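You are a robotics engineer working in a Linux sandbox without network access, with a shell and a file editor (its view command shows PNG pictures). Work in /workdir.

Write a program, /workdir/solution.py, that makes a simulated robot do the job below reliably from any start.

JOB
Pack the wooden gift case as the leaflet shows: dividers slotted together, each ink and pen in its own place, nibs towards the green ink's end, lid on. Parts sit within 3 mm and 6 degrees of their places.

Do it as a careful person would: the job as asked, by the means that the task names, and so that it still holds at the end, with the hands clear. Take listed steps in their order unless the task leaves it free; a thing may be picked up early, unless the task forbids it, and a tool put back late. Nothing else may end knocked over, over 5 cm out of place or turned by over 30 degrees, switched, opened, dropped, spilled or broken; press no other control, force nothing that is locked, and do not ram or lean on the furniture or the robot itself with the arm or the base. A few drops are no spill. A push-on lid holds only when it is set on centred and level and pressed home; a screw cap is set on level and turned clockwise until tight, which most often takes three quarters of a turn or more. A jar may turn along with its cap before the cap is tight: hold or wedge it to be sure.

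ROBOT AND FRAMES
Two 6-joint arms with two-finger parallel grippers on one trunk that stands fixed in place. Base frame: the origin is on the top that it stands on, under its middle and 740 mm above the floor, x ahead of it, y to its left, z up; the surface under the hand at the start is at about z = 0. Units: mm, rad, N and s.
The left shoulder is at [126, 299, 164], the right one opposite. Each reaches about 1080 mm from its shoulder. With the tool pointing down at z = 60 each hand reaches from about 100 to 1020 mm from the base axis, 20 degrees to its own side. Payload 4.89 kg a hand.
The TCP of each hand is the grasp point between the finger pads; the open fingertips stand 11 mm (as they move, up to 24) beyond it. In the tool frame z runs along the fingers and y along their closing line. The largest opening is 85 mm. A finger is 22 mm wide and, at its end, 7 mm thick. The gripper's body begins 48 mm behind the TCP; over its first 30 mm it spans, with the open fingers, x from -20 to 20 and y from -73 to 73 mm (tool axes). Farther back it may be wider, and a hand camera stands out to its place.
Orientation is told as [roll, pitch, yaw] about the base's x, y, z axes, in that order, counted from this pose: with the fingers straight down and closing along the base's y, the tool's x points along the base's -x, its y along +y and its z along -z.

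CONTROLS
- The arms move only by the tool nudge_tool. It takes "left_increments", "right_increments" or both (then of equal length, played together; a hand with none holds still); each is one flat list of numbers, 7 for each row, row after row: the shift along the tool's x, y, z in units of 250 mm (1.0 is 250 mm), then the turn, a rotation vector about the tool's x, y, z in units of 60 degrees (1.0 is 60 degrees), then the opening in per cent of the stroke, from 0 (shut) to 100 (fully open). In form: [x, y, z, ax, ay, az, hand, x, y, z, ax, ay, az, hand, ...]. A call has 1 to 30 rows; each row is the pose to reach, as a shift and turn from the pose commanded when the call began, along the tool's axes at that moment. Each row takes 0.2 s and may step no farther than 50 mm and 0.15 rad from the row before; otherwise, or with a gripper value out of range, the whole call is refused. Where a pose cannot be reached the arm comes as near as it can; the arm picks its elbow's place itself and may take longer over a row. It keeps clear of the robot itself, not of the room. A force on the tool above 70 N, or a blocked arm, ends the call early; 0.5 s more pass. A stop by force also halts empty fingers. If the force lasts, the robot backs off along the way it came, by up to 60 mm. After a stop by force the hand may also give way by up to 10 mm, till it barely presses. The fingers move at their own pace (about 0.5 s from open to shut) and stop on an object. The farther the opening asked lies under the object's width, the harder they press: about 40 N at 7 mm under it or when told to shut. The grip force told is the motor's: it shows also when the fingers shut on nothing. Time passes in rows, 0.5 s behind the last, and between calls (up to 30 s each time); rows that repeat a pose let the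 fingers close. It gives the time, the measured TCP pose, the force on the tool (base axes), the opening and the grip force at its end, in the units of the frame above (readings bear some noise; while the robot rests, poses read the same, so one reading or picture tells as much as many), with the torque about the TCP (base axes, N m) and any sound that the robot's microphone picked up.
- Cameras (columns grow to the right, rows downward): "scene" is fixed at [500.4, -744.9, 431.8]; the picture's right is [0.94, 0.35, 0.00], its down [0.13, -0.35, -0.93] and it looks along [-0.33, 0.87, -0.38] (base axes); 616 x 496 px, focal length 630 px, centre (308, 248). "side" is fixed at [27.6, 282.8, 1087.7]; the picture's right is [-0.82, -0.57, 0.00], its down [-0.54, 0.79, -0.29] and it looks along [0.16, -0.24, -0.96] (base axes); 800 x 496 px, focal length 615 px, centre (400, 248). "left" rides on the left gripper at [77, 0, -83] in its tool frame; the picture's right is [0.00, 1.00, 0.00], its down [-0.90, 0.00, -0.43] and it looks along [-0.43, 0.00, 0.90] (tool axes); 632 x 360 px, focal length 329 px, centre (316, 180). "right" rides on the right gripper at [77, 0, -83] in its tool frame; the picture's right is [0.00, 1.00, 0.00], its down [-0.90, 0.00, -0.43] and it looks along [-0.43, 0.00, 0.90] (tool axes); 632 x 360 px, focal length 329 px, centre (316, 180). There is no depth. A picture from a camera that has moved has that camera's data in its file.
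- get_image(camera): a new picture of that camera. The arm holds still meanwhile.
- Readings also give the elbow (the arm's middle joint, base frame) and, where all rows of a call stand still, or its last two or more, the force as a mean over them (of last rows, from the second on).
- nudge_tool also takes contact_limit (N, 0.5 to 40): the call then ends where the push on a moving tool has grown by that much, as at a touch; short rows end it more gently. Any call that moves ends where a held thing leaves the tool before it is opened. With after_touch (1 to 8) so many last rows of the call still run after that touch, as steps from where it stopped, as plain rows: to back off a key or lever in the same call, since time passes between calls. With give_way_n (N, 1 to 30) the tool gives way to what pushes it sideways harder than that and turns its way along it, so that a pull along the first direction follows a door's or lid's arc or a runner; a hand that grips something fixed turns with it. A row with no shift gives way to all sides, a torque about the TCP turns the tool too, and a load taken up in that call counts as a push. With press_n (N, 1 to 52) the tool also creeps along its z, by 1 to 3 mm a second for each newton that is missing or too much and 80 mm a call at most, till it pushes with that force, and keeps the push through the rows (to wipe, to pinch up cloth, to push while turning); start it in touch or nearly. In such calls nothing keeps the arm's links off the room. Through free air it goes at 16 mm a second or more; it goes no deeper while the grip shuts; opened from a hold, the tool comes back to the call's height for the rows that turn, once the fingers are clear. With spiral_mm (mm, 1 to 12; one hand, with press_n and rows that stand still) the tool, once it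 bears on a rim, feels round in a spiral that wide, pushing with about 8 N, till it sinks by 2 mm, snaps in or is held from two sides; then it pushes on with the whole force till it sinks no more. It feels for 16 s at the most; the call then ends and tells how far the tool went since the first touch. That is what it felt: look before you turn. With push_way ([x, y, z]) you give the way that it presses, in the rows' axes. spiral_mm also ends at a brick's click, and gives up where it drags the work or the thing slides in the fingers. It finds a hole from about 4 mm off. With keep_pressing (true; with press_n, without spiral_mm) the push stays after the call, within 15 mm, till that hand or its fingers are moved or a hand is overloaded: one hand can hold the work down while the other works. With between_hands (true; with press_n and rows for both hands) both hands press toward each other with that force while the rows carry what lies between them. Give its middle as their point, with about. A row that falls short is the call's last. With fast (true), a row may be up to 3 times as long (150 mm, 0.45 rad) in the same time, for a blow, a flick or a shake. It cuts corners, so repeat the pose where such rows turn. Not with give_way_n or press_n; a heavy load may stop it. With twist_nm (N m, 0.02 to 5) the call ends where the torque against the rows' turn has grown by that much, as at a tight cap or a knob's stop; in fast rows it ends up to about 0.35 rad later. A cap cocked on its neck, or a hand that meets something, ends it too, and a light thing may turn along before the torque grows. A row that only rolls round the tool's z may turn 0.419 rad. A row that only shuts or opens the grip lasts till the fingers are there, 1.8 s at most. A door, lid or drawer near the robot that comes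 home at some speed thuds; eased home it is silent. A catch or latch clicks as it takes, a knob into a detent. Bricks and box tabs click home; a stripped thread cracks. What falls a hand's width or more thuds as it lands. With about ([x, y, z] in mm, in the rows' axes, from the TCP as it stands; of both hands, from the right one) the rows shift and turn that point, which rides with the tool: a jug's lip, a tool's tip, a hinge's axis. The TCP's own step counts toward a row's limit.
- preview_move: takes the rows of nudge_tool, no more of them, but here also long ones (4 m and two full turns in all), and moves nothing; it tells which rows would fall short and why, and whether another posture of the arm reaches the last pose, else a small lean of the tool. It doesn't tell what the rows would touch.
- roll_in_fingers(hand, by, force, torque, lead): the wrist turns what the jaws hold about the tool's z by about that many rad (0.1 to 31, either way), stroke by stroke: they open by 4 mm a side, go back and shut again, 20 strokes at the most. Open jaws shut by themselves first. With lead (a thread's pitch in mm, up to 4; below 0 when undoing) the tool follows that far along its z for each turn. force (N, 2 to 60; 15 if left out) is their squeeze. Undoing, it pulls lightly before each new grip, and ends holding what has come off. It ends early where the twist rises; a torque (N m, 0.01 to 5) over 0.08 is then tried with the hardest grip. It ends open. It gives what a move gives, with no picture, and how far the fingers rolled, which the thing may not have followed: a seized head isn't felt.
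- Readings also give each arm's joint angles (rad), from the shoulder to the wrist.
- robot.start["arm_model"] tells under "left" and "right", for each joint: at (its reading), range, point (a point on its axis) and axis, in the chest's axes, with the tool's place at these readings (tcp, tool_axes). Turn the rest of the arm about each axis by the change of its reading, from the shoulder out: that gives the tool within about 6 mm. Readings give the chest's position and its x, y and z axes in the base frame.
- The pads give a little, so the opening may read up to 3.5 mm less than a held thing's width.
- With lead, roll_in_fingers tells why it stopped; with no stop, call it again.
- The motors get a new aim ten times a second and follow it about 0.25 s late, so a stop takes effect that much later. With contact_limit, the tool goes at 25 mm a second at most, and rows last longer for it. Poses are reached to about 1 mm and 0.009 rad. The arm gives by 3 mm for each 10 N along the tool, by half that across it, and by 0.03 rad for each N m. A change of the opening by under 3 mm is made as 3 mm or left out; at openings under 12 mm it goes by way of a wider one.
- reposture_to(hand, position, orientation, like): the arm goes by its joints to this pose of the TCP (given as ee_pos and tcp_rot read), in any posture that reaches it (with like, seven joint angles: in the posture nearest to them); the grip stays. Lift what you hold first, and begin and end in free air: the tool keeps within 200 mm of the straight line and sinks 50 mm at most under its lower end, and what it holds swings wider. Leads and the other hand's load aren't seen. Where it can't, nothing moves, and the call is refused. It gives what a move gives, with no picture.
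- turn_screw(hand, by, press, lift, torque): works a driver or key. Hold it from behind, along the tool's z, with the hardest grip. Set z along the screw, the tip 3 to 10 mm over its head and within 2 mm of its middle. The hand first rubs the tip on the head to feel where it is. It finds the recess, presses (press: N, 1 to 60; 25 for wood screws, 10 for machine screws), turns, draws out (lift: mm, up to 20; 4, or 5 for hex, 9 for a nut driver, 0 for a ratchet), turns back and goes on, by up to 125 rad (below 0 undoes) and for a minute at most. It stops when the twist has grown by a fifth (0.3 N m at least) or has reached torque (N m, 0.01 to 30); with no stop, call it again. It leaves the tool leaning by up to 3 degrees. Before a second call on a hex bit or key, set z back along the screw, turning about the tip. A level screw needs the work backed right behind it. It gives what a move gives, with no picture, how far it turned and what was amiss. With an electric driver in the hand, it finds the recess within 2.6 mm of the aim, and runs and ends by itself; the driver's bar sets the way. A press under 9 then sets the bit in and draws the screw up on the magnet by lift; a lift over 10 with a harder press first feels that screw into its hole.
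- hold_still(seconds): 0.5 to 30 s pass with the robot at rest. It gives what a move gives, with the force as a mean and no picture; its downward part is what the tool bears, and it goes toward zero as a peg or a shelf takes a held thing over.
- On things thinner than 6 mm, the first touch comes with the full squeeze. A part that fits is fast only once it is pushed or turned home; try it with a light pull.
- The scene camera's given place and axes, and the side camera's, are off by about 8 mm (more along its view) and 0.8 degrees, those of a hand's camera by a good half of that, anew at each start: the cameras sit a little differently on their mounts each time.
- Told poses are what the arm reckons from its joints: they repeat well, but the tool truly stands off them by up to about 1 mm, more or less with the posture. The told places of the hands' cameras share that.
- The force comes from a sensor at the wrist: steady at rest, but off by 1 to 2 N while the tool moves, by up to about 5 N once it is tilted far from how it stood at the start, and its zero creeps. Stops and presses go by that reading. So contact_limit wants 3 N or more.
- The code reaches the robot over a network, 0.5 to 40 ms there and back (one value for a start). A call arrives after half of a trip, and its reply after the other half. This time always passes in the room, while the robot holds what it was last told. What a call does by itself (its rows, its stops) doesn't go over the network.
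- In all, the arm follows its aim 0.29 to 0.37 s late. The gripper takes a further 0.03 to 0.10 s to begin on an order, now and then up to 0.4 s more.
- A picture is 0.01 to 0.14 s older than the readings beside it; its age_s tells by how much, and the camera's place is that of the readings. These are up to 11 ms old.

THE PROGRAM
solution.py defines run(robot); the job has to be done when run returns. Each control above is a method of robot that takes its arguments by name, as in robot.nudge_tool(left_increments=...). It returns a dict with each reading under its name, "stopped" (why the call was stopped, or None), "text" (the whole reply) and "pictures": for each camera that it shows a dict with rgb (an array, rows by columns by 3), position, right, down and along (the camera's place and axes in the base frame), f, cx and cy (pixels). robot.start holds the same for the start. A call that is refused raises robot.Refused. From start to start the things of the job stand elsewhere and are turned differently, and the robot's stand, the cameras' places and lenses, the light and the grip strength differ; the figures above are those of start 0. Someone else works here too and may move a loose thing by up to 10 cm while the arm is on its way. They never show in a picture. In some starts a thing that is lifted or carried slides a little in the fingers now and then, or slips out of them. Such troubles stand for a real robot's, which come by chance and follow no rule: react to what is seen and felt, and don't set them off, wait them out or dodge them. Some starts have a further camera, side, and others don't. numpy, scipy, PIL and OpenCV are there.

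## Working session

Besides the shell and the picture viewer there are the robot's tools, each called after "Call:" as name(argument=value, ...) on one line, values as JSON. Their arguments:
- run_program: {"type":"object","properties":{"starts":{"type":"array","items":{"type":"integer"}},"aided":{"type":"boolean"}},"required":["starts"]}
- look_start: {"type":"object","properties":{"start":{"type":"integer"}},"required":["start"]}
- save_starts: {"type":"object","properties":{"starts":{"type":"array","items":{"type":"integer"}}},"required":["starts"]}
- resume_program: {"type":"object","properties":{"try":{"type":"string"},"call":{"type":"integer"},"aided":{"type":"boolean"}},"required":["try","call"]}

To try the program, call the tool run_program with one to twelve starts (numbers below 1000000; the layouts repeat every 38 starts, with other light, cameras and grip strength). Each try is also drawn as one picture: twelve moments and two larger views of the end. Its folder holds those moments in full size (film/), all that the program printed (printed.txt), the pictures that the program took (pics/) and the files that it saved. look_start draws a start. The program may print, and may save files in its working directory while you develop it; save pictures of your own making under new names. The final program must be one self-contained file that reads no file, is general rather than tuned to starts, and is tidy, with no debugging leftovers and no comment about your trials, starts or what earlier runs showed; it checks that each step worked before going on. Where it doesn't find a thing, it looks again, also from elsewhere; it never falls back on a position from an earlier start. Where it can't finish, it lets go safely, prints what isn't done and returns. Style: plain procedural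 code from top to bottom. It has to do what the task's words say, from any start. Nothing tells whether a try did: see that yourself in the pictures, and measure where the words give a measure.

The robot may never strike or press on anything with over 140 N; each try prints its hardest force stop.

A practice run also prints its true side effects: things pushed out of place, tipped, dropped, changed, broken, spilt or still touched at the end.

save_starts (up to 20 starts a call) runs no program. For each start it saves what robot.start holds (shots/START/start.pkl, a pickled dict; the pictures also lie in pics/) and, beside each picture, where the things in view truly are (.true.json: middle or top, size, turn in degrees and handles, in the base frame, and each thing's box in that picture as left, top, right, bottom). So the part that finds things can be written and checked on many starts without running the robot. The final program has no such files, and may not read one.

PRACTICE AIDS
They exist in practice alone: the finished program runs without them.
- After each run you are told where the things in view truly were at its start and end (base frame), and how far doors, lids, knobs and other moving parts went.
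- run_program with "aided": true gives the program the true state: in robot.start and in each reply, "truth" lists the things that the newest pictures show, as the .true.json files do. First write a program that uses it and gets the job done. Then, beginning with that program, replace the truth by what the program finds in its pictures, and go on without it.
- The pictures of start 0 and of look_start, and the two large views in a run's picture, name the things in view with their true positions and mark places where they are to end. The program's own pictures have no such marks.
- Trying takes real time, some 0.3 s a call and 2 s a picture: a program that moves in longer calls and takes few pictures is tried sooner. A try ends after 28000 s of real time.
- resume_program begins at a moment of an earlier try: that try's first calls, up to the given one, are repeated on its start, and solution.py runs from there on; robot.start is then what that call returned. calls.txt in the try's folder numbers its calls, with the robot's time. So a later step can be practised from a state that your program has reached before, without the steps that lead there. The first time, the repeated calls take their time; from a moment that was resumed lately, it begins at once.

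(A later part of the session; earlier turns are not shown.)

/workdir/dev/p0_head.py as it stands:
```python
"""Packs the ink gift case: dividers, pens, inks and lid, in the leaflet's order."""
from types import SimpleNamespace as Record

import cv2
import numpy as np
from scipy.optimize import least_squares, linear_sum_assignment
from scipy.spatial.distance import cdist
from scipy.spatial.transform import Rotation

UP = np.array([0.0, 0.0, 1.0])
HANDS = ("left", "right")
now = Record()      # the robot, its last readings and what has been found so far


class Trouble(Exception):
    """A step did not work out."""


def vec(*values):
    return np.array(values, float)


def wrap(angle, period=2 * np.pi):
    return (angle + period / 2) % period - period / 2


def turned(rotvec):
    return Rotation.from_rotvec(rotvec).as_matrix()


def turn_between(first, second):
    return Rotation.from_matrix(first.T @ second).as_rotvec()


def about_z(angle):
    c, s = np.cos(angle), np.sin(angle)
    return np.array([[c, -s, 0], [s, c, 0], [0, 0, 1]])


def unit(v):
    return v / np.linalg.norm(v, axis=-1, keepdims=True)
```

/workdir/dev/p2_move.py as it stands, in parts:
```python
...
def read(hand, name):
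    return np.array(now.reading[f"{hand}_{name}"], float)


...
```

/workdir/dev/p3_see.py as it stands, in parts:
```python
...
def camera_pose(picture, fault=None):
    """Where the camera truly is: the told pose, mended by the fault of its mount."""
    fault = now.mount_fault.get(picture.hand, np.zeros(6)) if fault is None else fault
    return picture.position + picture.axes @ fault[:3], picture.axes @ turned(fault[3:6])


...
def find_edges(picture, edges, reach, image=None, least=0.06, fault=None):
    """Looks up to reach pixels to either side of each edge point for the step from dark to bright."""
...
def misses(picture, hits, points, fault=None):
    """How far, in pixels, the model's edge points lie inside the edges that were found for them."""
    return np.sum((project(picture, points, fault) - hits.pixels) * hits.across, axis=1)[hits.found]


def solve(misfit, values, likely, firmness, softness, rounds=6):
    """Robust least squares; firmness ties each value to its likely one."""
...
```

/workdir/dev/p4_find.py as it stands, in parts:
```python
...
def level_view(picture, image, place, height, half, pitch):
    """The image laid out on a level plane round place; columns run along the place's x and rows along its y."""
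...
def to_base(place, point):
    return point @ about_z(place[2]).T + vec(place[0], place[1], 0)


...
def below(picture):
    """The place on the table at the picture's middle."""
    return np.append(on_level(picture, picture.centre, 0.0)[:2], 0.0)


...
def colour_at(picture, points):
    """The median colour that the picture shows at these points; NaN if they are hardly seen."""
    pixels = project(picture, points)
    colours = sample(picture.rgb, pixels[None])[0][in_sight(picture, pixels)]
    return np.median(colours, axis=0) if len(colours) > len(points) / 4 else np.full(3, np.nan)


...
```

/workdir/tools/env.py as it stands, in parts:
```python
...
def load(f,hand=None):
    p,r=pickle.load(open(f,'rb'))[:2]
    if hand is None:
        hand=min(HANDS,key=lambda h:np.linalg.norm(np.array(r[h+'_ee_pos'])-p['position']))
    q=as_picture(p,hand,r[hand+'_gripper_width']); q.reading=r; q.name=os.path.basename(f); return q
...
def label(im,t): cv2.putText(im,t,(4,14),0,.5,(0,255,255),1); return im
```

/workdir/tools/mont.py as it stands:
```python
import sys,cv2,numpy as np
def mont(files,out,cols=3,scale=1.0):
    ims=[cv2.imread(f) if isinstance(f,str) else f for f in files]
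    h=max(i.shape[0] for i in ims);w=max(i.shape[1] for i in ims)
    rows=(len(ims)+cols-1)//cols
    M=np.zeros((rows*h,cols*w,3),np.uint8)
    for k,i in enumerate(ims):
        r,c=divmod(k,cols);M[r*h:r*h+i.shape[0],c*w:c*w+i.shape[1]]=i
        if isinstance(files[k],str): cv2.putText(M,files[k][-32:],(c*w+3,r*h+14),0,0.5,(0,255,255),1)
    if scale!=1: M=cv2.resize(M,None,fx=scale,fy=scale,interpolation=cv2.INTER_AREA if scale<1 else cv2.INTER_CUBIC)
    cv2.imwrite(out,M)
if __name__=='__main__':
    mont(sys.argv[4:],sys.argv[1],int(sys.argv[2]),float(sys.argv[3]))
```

View /workdir/view/a.png

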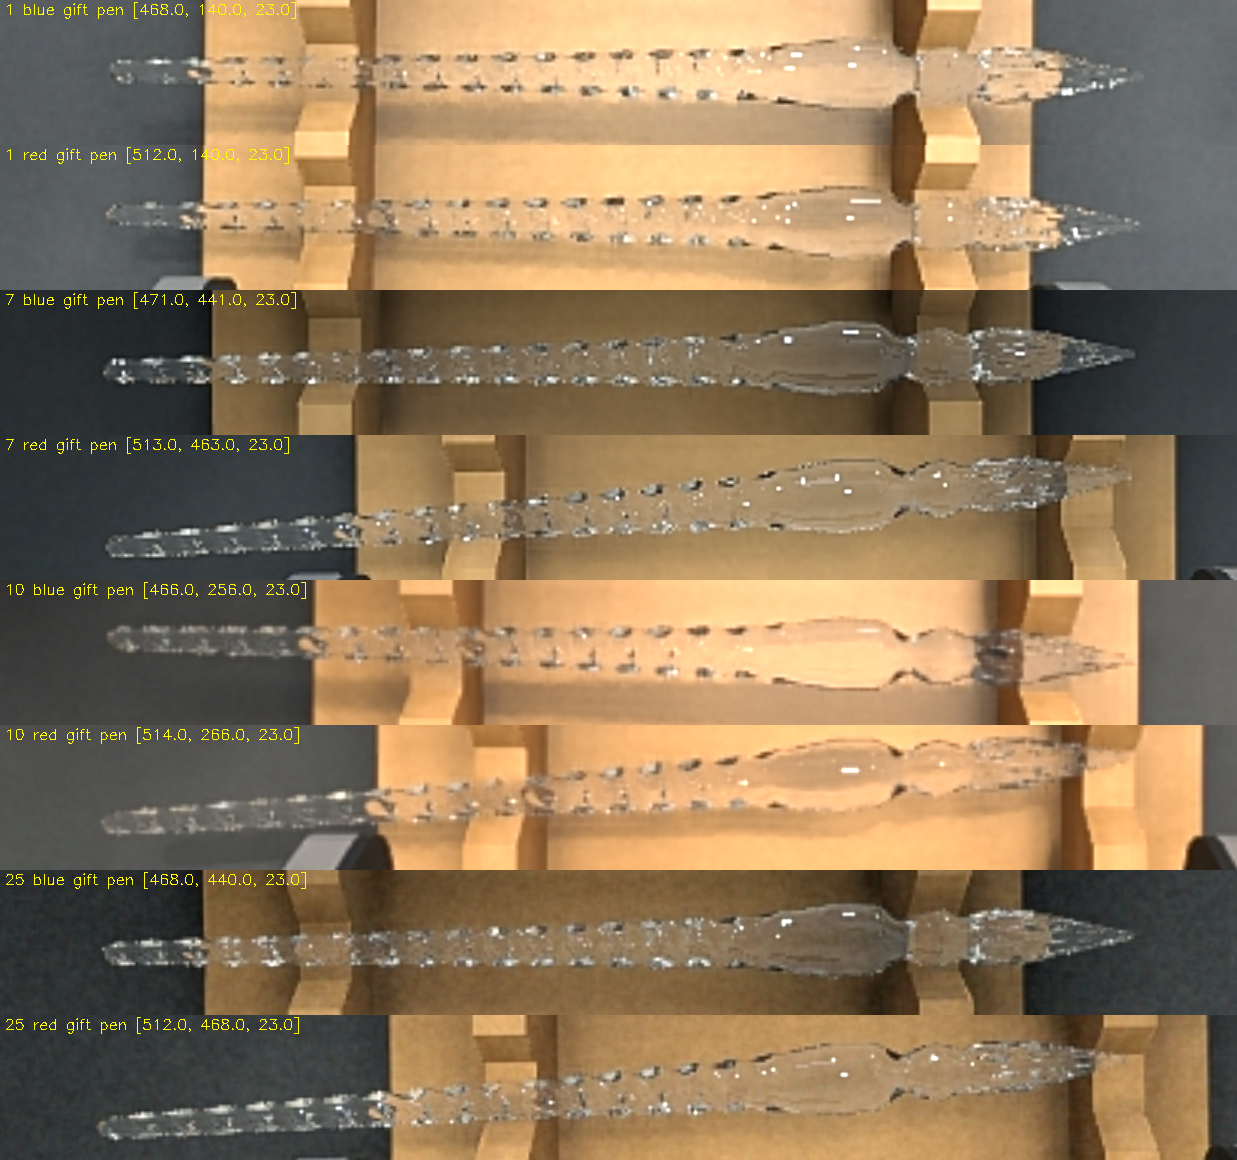

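```bash
cd /workdir; cat >> dev/p4_find.py <<'E'


PEN_SHAPE = np.array([[-79, 0.5], [-77, 2.0], [-40, 2.8], [0, 3.2], [15, 3.3], [21, 3.6], [31, 5.2], [36, 5.4], [41, 4.6],
                      [44, 2.8], [49, 3.8], [54, 3.4], [60, 4.2], [66, 3.5], [73, 2.0], [79.5, 0.3]])
PEN_PITCH = 0.4


def pen_pattern():
    """Weights that reward glints and rims along a glass pen's outline and calm just outside it."""
    across, along = np.mgrid[-25:26, -213:214] * PEN_PITCH
    radius = np.interp(along, *PEN_SHAPE.T)
    outside = np.hypot(np.maximum(np.abs(across) - radius, 0), np.maximum(np.abs(along) - 79, 0))
    rim = (outside < 0.3) * (0.25 + (np.abs(across) > radius - 1.3))
    calm = (outside > 0.9) & (outside < 3.5)
    return (rim / rim.sum() - calm / calm.sum()).astype(np.float32)


def find_pen(picture, place, height, reach, turns):
    """The pen's middle and the way its nib points, within reach (along, across) of place, with a mark for the match."""
    pattern, best = pen_pattern(), (0.0, place)
    image = np.log(picture.rgb + 15)
    half = (np.array(pattern.shape[::-1]) // 2) * PEN_PITCH + reach
    for turn in turns:
        tried = place + [0, 0, turn]
        view = level_view(picture, image, tried, height, half, PEN_PITCH)
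        seen = level_view(picture, cv2.erode(picture.free, np.ones((5, 5)), borderValue=0), tried, height, half, PEN_PITCH)
        rims = np.sqrt(np.abs(np.gradient(view, axis=0)).max(axis=2).clip(0, 0.12))
        rims = np.where(seen, rims, np.median(rims)).astype(np.float32)
        marks = cv2.matchTemplate(rims, pattern, cv2.TM_CCORR)
        row, column = np.unravel_index(np.argmax(marks), marks.shape)
        if marks[row, column] > best[0]:
            shift = (vec(column, row) - np.array(marks.shape[::-1]) // 2) * PEN_PITCH
            best = marks[row, column], np.append(to_base(tried, np.append(shift, 0))[:2], tried[2])
    return best


CAP_TOP, DISC_RADIUS = 52.0, 8.75
CIRCLE = np.array([[np.cos(a), np.sin(a), 0] for a in np.arange(24) * np.pi / 12])


def fit_cap(picture, middle, reach=3):
    """Fits the coloured disc on a bottle's white cap, at a known height. Gives its middle and colour, or None."""
    white = cv2.GaussianBlur(picture.rgb.min(axis=2), (0, 0), 0.5)
    for reach in (reach, 1.5):
        edges = np.stack([middle + DISC_RADIUS * CIRCLE, np.cross(UP, CIRCLE), CIRCLE], axis=1)
        hits = find_edges(picture, edges, reach, white)
        if hits.found.sum() < 16:
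            return None

        def misfit(tried):
            return misses(picture, hits, vec(tried[0], tried[1], middle[2]) + tried[2] * CIRCLE)

        likely = vec(middle[0], middle[1], DISC_RADIUS)
        fit = solve(misfit, likely, likely, vec(0.01, 0.01, 0.3), 0.6, rounds=3)
        middle = vec(fit[0], fit[1], middle[2])
    if (np.abs(misfit(fit)) < 0.8).sum() < 15 or abs(fit[2] - DISC_RADIUS) > 1.3:
        return None
    disc, ring = (colour_at(picture, middle + radius * CIRCLE) for radius in (4.5, fit[2] + 1.0))
    return Record(middle=middle, colour=disc / ring.max(), ring=ring, radius=fit[2])


def find_caps(picture, height=CAP_TOP):
    """Every upright bottle's cap that the picture shows."""
    place, pitch = below(picture), max(0.6, (camera_pose(picture)[0][2] - height) / 400)
    half = vec(340, 520) * pitch
    view = level_view(picture, picture.rgb * picture.free[..., None], place, height, half, pitch)
    white, tint = view.min(axis=2), view.max(axis=2) - view.min(axis=2)

    def around(image, radius, every):
        return np.array([np.roll(image, np.round(radius / pitch * way[:2]).astype(int), (1, 0)) for way in CIRCLE[::every]])

    ring = around(cv2.dilate(white, np.ones((3, 3))), DISC_RADIUS + 1, 2).min(axis=0)
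    marks = np.minimum(ring - around(white, 5.5, 3).max(axis=0), around(tint, 5.5, 3).min(axis=0)) / (ring + 30)
    marks = cv2.GaussianBlur(marks, (0, 0), 1.0)
    caps = []
    for row, column in np.argwhere((marks > 0.08) & (marks == cv2.dilate(marks, np.ones((21, 21))))):
        shift = (vec(column, row) - np.array(marks.shape[::-1]) // 2) * pitch
        cap = fit_cap(picture, vec(*(place[:2] + shift), height))
        if cap is not None:
            cap.mark = marks[row, column]
            caps.append(cap)
    return caps
E
cat > /tmp/t4.py <<'E'
exec(open('/workdir/tools/env.py').read())
import time
F=pickle.load(open('/tmp/F.pk','rb')); F[3].pop('right')
C={}
for s in (1,3,6,7,8,10,17,25):
    d=f'runs/006_start{s}/'; T=pickle.load(open(d+'truth.pk','rb')); now.mount_fault=F[s]
    out=f'{s}: '
    px=(T['blue gift pen']['centre'][0]+T['red gift pen']['centre'][0])/2; ry=T['long divider']['centre'][1]+40
    for k in (0,1,2):
      p=load(d+f'pen{k}.pkl')
      for n,sg in (('blue gift pen',-1),('red gift pen',1)):
        t=time.time(); c=T[n]['centre']
        r=[find_pen(p,vec(px+22*sg,ry,w),23,vec(40,8),np.radians(np.arange(-8,8.1,1))) for w in (-np.pi/2,np.pi/2)]
        out+=f' | {r[0][0]:.3f}/{r[1][0]:.3f} {(r[0][1][:2]-c[:2]).round(1)} {wrap(np.degrees(r[0][1][2])-T[n]["yaw"],180):.0f}'
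    print(out,f'{time.time()-t:.2f}s')
    inks={n.split()[1]:np.array(k['centre'][:2]) for n,k in T.items() if 'ink' in n}
    seen={n:[] for n in inks}; false=[]
    for n in ('sL0','sL1','sR0','sR1','sR2','sR3','cl0','cr1','cr3'):
        if not os.path.exists(d+n+'.pkl'): continue
        t=time.time(); caps=find_caps(load(d+n+'.pkl')); t=time.time()-t
        for c in caps:
            k=min(inks,key=lambda k:np.linalg.norm(inks[k]-c.middle[:2])); e=np.linalg.norm(inks[k]-c.middle[:2])
            if e>14: false.append((n,c.middle.round(),c.mark.round(2)))
            else: seen[k].append(e); C.setdefault(k,[]).append(np.r_[c.colour,c.mark,c.radius])
    print('   ',{k:(len(v),round(max(v+[0]),1)) for k,v in seen.items()},false,round(t,2))
for k,v in C.items():
    v=np.array(v); hsv=cv2.cvtColor(v[None,:,:3].astype(np.float32),cv2.COLOR_RGB2HSV)[0]; hsv[:,0]=wrap(hsv[:,0]-hsv[0,0],360)+hsv[0,0]
    print(k,np.median(v,0).round(2),v.std(0).round(2),'mark',v[:,3].min().round(2),'hsv',hsv.min(0).round(2),hsv.max(0).round(2))
E
python /tmp/t4.py | sed 's/np.float64//g'
```

```text
1:  | 0.097/0.067 [ 0.4 -0.4] 1 | 0.100/0.061 [ 0.4 -0.4] 1 | 0.111/0.068 [ 0.  -0.8] 0 | 0.097/0.071 [ 0.4 -0.8] 1 | 0.110/0.070 [ 0.4 -1.6] 1 | 0.104/0.076 [ 0.4 -0.8] 1 0.22s
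    {'red': (7, (4.1)), 'orange': (2, (1.9)), 'yellow': (1, (2.1)), 'green': (5, (3.6)), 'teal': (1, (2.6)), 'blue': (1, (1.6)), 'purple': (4, (3.0)), 'pink': (6, (3.9))} [] 0.14
3:  | 0.113/0.066 [ 0.8 -0.2] 4 | 0.097/0.062 [0.7 0. ] 0 | 0.145/0.077 [ 0.7 -0.6] 3 | 0.120/0.071 [0.7 0.4] 0 | 0.134/0.078 [ 0.8 -0.6] 4 | 0.117/0.075 [0.7 0.4] 0 0.23s
    {'red': (4, (8.7)), 'orange': (5, (11.1)), 'yellow': (4, (10.7)), 'green': (1, (7.5)), 'teal': (4, (9.9)), 'blue': (4, (6.6)), 'purple': (2, (6.4)), 'pink': (4, (8.1))} [] 0.18
6:  | 0.092/0.062 [0. 0.] 0 | 0.081/0.049 [-0.3 -0.2] -10 | 0.111/0.062 [ 0.  -0.4] 0 | 0.092/0.054 [0.  0.2] -10 | 0.099/0.063 [ 0.4 -0.8] 0 | 0.094/0.073 [0.  0.6] -10 0.29s
    {'red': (4, (5.7)), 'orange': (1, (4.7)), 'yellow': (2, (5.1)), 'green': (3, (5.5)), 'teal': (4, (5.4)), 'blue': (4, (5.5)), 'purple': (4, (5.5)), 'pink': (4, (5.7))} [] 0.14
7:  | 0.114/0.062 [0.2 0.6] -69 | 0.121/0.072 [1.  0.3] 9 | 0.142/0.074 [-0.2 -0.2] -69 | 0.117/0.059 [0.6 0.3] 9 | 0.129/0.074 [0.2 1. ] -69 | 0.120/0.077 [1.  0.3] 9 0.24s
    {'red': (2, (1.6)), 'orange': (4, (1.9)), 'yellow': (5, (1.4)), 'green': (4, (2.1)), 'teal': (4, (1.9)), 'blue': (4, (0.9)), 'purple': (1, (1.5)), 'pink': (4, (1.5))} [] 0.13
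8:  | 0.084/0.049 [-0.   0.4] 7 | 0.056/0.046 [ 0.3 -0.4] 0 | 0.097/0.052 [0. 0.] 7 | 0.050/0.037 [0.3 3.6] 0 | 0.102/0.056 [-0.4 -0. ] 7 | 0.062/0.052 [-0.1  2.8] 0 0.22s
    {'red': (1, (0.8)), 'orange': (1, (1.0)), 'yellow': (4, (1.6)), 'green': (1, (1.6)), 'teal': (4, (2.0)), 'blue': (3, (1.7)), 'purple': (5, (1.5)), 'pink': (4, (2.1))} [] 0.14
10:  | 0.100/0.063 [-0.3 -0. ] 4 | 0.100/0.063 [-1.4  0. ] 2 | 0.118/0.063 [-0.7 -0. ] 4 | 0.117/0.063 [-1.3  0.8] 2 | 0.118/0.071 [-0.3 -0.4] 4 | 0.106/0.070 [-1.   0.4] 2 0.22s
    {'red': (4, (1.5)), 'orange': (1, (0.7)), 'yellow': (3, (1.9)), 'green': (1, (0.7)), 'teal': (4, (1.7)), 'blue': (4, (1.2)), 'purple': (4, (2.4)), 'pink': (5, (2.0))} [] 0.13
17:  | 0.110/0.067 [0.2 0. ] 0 | 0.086/0.061 [-0.1  0.4] 25 | 0.127/0.071 [0.2 0.4] 0 | 0.088/0.053 [-0.1  0.4] 26 | 0.127/0.069 [0.2 0.4] 0 | 0.078/0.061 [-0.1 -0. ] 26 0.22s
    {'red': (4, (2.9)), 'orange': (1, (1.1)), 'yellow': (4, (3.2)), 'green': (2, (2.7)), 'teal': (1, (1.8)), 'blue': (5, (3.5)), 'purple': (4, (2.6)), 'pink': (3, (2.9))} [] 0.14
25:  | 0.092/0.053 [0.4 0.4] -1 | 0.099/0.055 [0.8 1.2] -5 | 0.105/0.055 [0.4 0.4] -1 | 0.085/0.047 [0.8 0.8] -5 | 0.095/0.057 [0.4 0.4] -1 | 0.091/0.057 [0.8 1.2] -5 0.24s
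    {'red': (4, (1.3)), 'orange': (3, (3.0)), 'yellow': (2, (3.4)), 'green': (5, (3.4)), 'teal': (5, (3.3)), 'blue': (4, (4.3)), 'purple': (2, (2.3)), 'pink': (5, (3.7))} [] 0.15
green [0.23 0.6  0.29 0.3  8.51] [0.05 0.06 0.04 0.03 0.27] mark 0.22 hsv [125.88   0.53   0.46] [133.15   0.76   0.72]
purple [0.51 0.29 0.68 0.3  8.44] [0.07 0.05 0.07 0.04 0.26] mark 0.25 hsv [263.21   0.52   0.51] [277.01   0.7    0.78]
red [0.82 0.21 0.2  0.49 8.43] [0.07 0.04 0.04 0.06 0.31] mark 0.36 hsv [-0.09  0.68  0.63] [2.66 0.83 0.91]
pink [0.98 0.58 0.72 0.21 8.44] [0.03 0.04 0.05 0.04 0.29] mark 0.14 hsv [3.2427e+02 2.5000e-01 9.0000e-01] [344.22   0.48   1.02]
orange [0.93 0.49 0.23 0.52 8.58] [0.04 0.03 0.04 0.05 0.33] mark 0.37 hsv [22.23  0.72  0.87] [25.26  0.84  1.01]
teal [0.18 0.67 0.68 0.4  8.44] [0.05 0.07 0.06 0.04 0.34] mark 0.35 hsv [178.1    0.65   0.59] [186.7    0.85   0.8 ]
yellow [0.94 0.79 0.15 0.53 8.45] [0.04 0.05 0.04 0.08 0.33] mark 0.37 hsv [45.02  0.77  0.85] [52.34  0.9   1.  ]
blue [0.21 0.32 0.73 0.39 8.45] [0.05 0.05 0.05 0.04 0.29] mark 0.29 hsv [226.47   0.61   0.6 ] [229.79   0.84   0.81]
```

```bash
cd /workdir; python - <<'E'
exec(open('tools/env.py').read())
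F=pickle.load(open('/tmp/F.pk','rb'))
ims=[]
for s in (8,):
    d=f'runs/006_start{s}/'; T=pickle.load(open(d+'truth.pk','rb')); now.mount_fault=F[s]
    for k in (0,1,2):
      p=load(d+f'pen{k}.pkl')
      for n in ('red gift pen',):
        c=T[n]['centre']; print(T[n])
        v=level_view(p,p.rgb[:,:,::-1].copy(),vec(c[0],c[1],-np.pi/2),23,(95,14),1/6.5)
        ims.append(label(np.clip(v*1.4,0,255).astype(np.uint8),f'{s} {n} {c}'))
cv2.imwrite('view/a.png',np.vstack(ims))
T=pickle.load(open('tools/T.pk','rb'))
print([(s,T[s][n]['tilt'],T[s][n]['centre'][2]) for s in T for n in ('blue gift pen','red gift pen') if T[s][n]['tilt']!=90 or T[s][n]['centre'][2]!=23])
E
```

```text
{'name': 'red gift pen', 'centre': [512.0, 340.0, 23.0], 'size': [10.0, 10.0, 158.0], 'yaw': -90.0, 'tilt': 89, 'foot_top_z': [16.0, 30.0]}
{'name': 'red gift pen', 'centre': [512.0, 340.0, 23.0], 'size': [10.0, 10.0, 158.0], 'yaw': -90.0, 'tilt': 89, 'foot_top_z': [16.0, 30.0]}
{'name': 'red gift pen', 'centre': [512.0, 340.0, 23.0], 'size': [10.0, 10.0, 158.0], 'yaw': -90.0, 'tilt': 89, 'foot_top_z': [16.0, 30.0]}
[(0, 89, 23.0), (1, 89, 23.0), (1, 89, 23.0), (2, 89, 23.0), (2, 89, 23.0), (3, 89, 23.0), (3, 89, 23.0), (4, 89, 23.0), (4, 89, 23.0), (5, 89, 23.0), (5, 89, 23.0), (6, 89, 23.0), (6, 89, 23.0), (7, 89, 23.0), (8, 89, 23.0), (9, 89, 23.0), (9, 89, 23.0), (10, 89, 23.0), (10, 91, 23.0), (11, 89, 23.0), (11, 89, 23.0), (12, 89, 23.0), (12, 89, 23.0), (13, 89, 23.0), (13, 89, 23.0), (14, 89, 23.0), (14, 89, 23.0), (15, 89, 23.0), (16, 89, 23.0), (16, 89, 23.0), (17, 91, 23.0), (18, 89, 23.0), (18, 89, 23.0), (19, 89, 23.0), (19, 89, 23.0), (20, 89, 23.0), (20, 89, 23.0), (21, 89, 23.0), (21, 88, 24.0), (22, 89, 23.0), (22, 89, 23.0), (23, 89, 23.0), (23, 89, 23.0), (24, 89, 23.0), (24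, 89, 23.0), (25, 89, 23.0), (25, 91, 23.0), (26, 89, 23.0), (26, 89, 23.0), (27, 89, 23.0), (27, 89, 23.0), (28, 89, 23.0), (29, 89, 23.0), (29, 89, 23.0), (30, 89, 23.0), (30, 89, 23.0), (31, 89, 23.0), (31, 89, 23.0), (32, 89, 23.0), (32, 89, 23.0), (33, 89, 23.0), (34, 89, 23.0), (34, 89, 23.0), (35, 89, 23.0), (35, 89, 23.0), (36, 89, 23.0), (36, 89, 23.0), (37, 89, 23.0), (37, 89, 23.0)]
```

View /workdir/view/a.png

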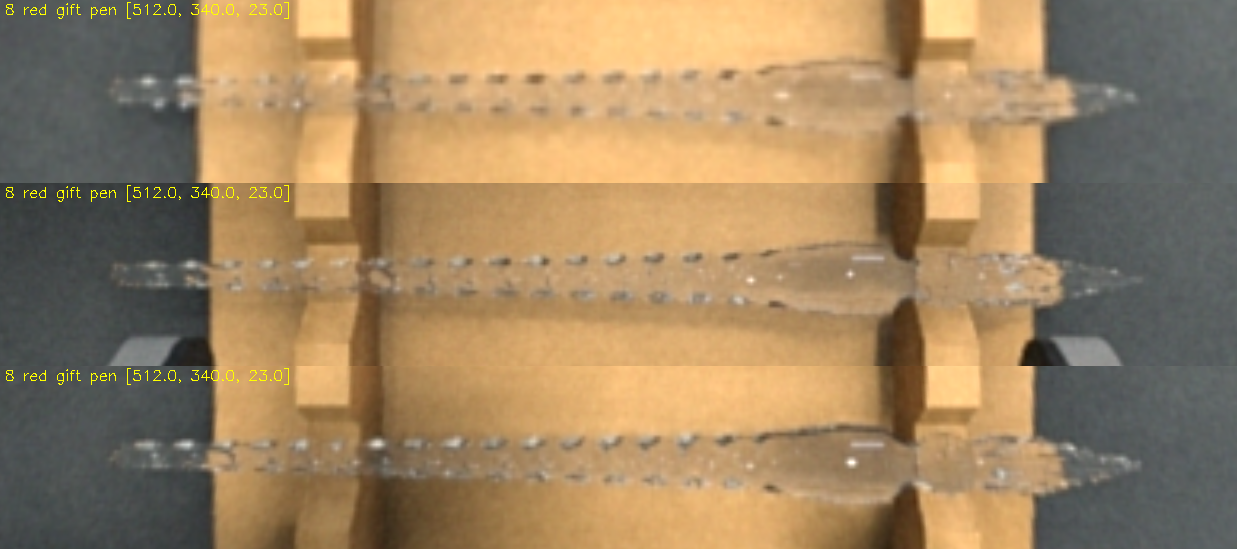

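```bash
cd /workdir; python - <<'E'
s=open('dev/p4_find.py').read()
a=s.index('def find_pen('); b=s.index('CAP_TOP, DISC')
s=s[:a]+'''def glassiness(picture, place, height, half):
    """A level view of how much each spot differs from its neighbours across the pen's way."""
    view = level_view(picture, np.log(picture.rgb + 15), place, height, half, PEN_PITCH)
    seen = level_view(picture, cv2.erode(picture.free, np.ones((5, 5)), borderValue=0), place, height, half, PEN_PITCH)
    view = cv2.GaussianBlur(view, (0, 0), sigmaX=1.2, sigmaY=0.5)
    rims = np.sqrt(np.abs(np.gradient(view, axis=0)).max(axis=2).clip(0.008, 0.1))
    hue = view[..., 2] - view[..., 0]
    body = np.sqrt(np.abs(hue - median_filter(hue, (61, 1), mode="reflect")).clip(0.02, 0.2))
    marks = rims + 0.4 * body
    return np.where(seen, marks - np.median(marks), 0).astype(np.float32)


def find_pen(pictures, place, height, reach, turns):
    """A mark for the best match of a pen within reach (along, across) of place, and its middle and its nib's way."""
    pattern, best = pen_pattern(), (0.0, place)
    half = (np.array(pattern.shape[::-1]) // 2) * PEN_PITCH + reach
    view = np.mean([glassiness(picture, place, height, half + [3, 22]) for picture in pictures], axis=0)
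    middle, size = np.array(view.shape[::-1]) // 2, 2 * np.round(half / PEN_PITCH).astype(int) + 1
    for turn in turns:
        spin = about_z(turn)[:2, :2]
        warp = np.column_stack([spin, middle - spin @ (size // 2)])
        marks = cv2.matchTemplate(cv2.warpAffine(view, warp, size.tolist(), flags=cv2.WARP_INVERSE_MAP | cv2.INTER_LINEAR),
                                  pattern, cv2.TM_CCORR)
        row, column = np.unravel_index(np.argmax(marks), marks.shape)
        if marks[row, column] > best[0]:
            shift = (vec(column, row) - np.array(marks.shape[::-1]) // 2) * PEN_PITCH
            best = marks[row, column], np.append(to_base(place, np.append(spin @ shift, 0))[:2], place[2] + turn)
    return best


'''+s[b:]
open('dev/p4_find.py','w').write(s)
s=open('dev/p0_head.py').read()
s=s.replace("from scipy.optimize import least_squares, linear_sum_assignment\n","from scipy.ndimage import median_filter\n")
open('dev/p0_head.py','w').write(s)
E
cat > /tmp/t5.py <<'E'
exec(open('/workdir/tools/env.py').read())
import time
F=pickle.load(open('/tmp/F.pk','rb')); F[3].pop('right')
for s in (1,3,6,7,8,10,17,25):
    d=f'runs/006_start{s}/'; T=pickle.load(open(d+'truth.pk','rb')); now.mount_fault=F[s]
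    px=(T['blue gift pen']['centre'][0]+T['red gift pen']['centre'][0])/2; ry=T['long divider']['centre'][1]+40
    for n,sg in (('blue gift pen',-1),('red gift pen',1)):
      out=f'{s}: '
      for ks in ((0,),(1,),(2,),(0,1,2)):
        p=[load(d+f'pen{k}.pkl') for k in ks]
        t=time.time(); c=T[n]['centre']
        r=[find_pen(p,vec(px+22*sg,ry,w),23,vec(40,8),np.radians(np.arange(-8,8.1,.5))) for w in (-np.pi/2,np.pi/2)]
        out+=f' | {r[0][0]:.3f}/{r[1][0]:.3f} {(r[0][1][:2]-c[:2]).round(1)} {np.degrees(r[0][1][2])+90:.1f}'
      print(out,f'{time.time()-t:.2f}s')
E
python /tmp/t5.py
```

```text
1:  | 0.140/0.083 [ 0.4 -0.8] 0.5 | 0.133/0.077 [ 0.  -0.8] 0.0 | 0.164/0.099 [ 0.4 -1.6] 0.5 | 0.143/0.084 [ 0.4 -1.2] 0.5 0.79s
1:  | 0.152/0.091 [ 0.4 -0.4] 1.0 | 0.145/0.098 [ 0.4 -0.4] 0.5 | 0.157/0.107 [ 0.4 -0.8] 1.0 | 0.149/0.094 [ 0.4 -0.8] 1.0 0.76s
3:  | 0.148/0.086 [ 0.9 -0.2] -1.5 | 0.201/0.114 [ 0.5 -0.2] -1.5 | 0.176/0.104 [ 0.9 -0.6] -1.5 | 0.173/0.100 [ 0.9 -0.2] -1.5 0.77s
3:  | 0.149/0.089 [0.7 0.8] 0.0 | 0.178/0.109 [0.7 0.4] 0.0 | 0.173/0.107 [0.7 0.4] 0.0 | 0.167/0.100 [0.7 0.4] 0.0 0.80s
6:  | 0.135/0.078 [0.  0.4] 0.0 | 0.201/0.111 [-0.  -0.4] -0.5 | 0.160/0.093 [ 0.4 -0.8] 0.0 | 0.160/0.092 [ 0.  -0.4] 0.0 0.85s
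6:  | 0.134/0.081 [-0.4  0.2] 3.0 | 0.152/0.096 [ 0.1 -0.2] 3.0 | 0.147/0.114 [-0.   1.4] 3.0 | 0.142/0.091 [0.  0.2] 3.0 0.84s
7:  | 0.158/0.096 [0.2 1. ] -1.0 | 0.218/0.119 [-0.2  0.2] -1.0 | 0.187/0.107 [0.6 0.6] -0.5 | 0.182/0.107 [0.2 0.6] -1.0 1.06s
7:  | 0.166/0.097 [1.1 0.7] -4.0 | 0.174/0.100 [0.6 0.3] -4.0 | 0.173/0.107 [1.1 0.7] -4.0 | 0.169/0.097 [0.6 0.3] -4.0 0.84s
8:  | 0.129/0.079 [-0.   0.4] 4.0 | 0.159/0.093 [-0.   0.4] 4.0 | 0.161/0.096 [-0.4 -0. ] 4.0 | 0.149/0.087 [0. 0.] 4.0 0.83s
8:  | 0.116/0.074 [ 0.3 -0.4] 0.5 | 0.102/0.068 [0.3 3.2] 0.0 | 0.120/0.092 [0.3 2.8] 0.5 | 0.111/0.075 [0.3 0. ] 0.5 0.84s
10:  | 0.137/0.082 [-0.4  0.3] 1.5 | 0.138/0.073 [-0.4  0.3] 1.5 | 0.164/0.091 [-0.4 -0.1] 1.5 | 0.146/0.079 [-0.4  0.3] 1.5 0.83s
10:  | 0.139/0.088 [-1.4  0.4] -4.0 | 0.150/0.089 [-1.   0.4] -4.0 | 0.156/0.101 [-0.9  0.8] -4.0 | 0.148/0.089 [-1.   0.4] -4.0 0.82s
17:  | 0.138/0.092 [0.2 0.4] -2.0 | 0.173/0.109 [0.2 0.8] -2.0 | 0.169/0.102 [0.2 0.4] -2.0 | 0.160/0.100 [0.2 0.4] -2.0 0.83s
17:  | 0.135/0.084 [0.1 0.4] -1.5 | 0.140/0.088 [0.1 0.4] -1.5 | 0.132/0.094 [ 0.1 -0. ] -1.5 | 0.136/0.082 [0.1 0.4] -1.5 0.82s
25:  | 0.147/0.084 [0.4 0.8] -1.0 | 0.193/0.109 [0.4 0.4] -1.0 | 0.166/0.095 [0.4 0.4] -0.5 | 0.167/0.095 [0.4 0.4] -1.0 0.87s
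25:  | 0.151/0.092 [0.8 1.2] -4.0 | 0.147/0.095 [0.8 1.2] -4.0 | 0.153/0.097 [0.8 1.2] -4.0 | 0.150/0.090 [0.8 1.2] -4.0 0.86s
```

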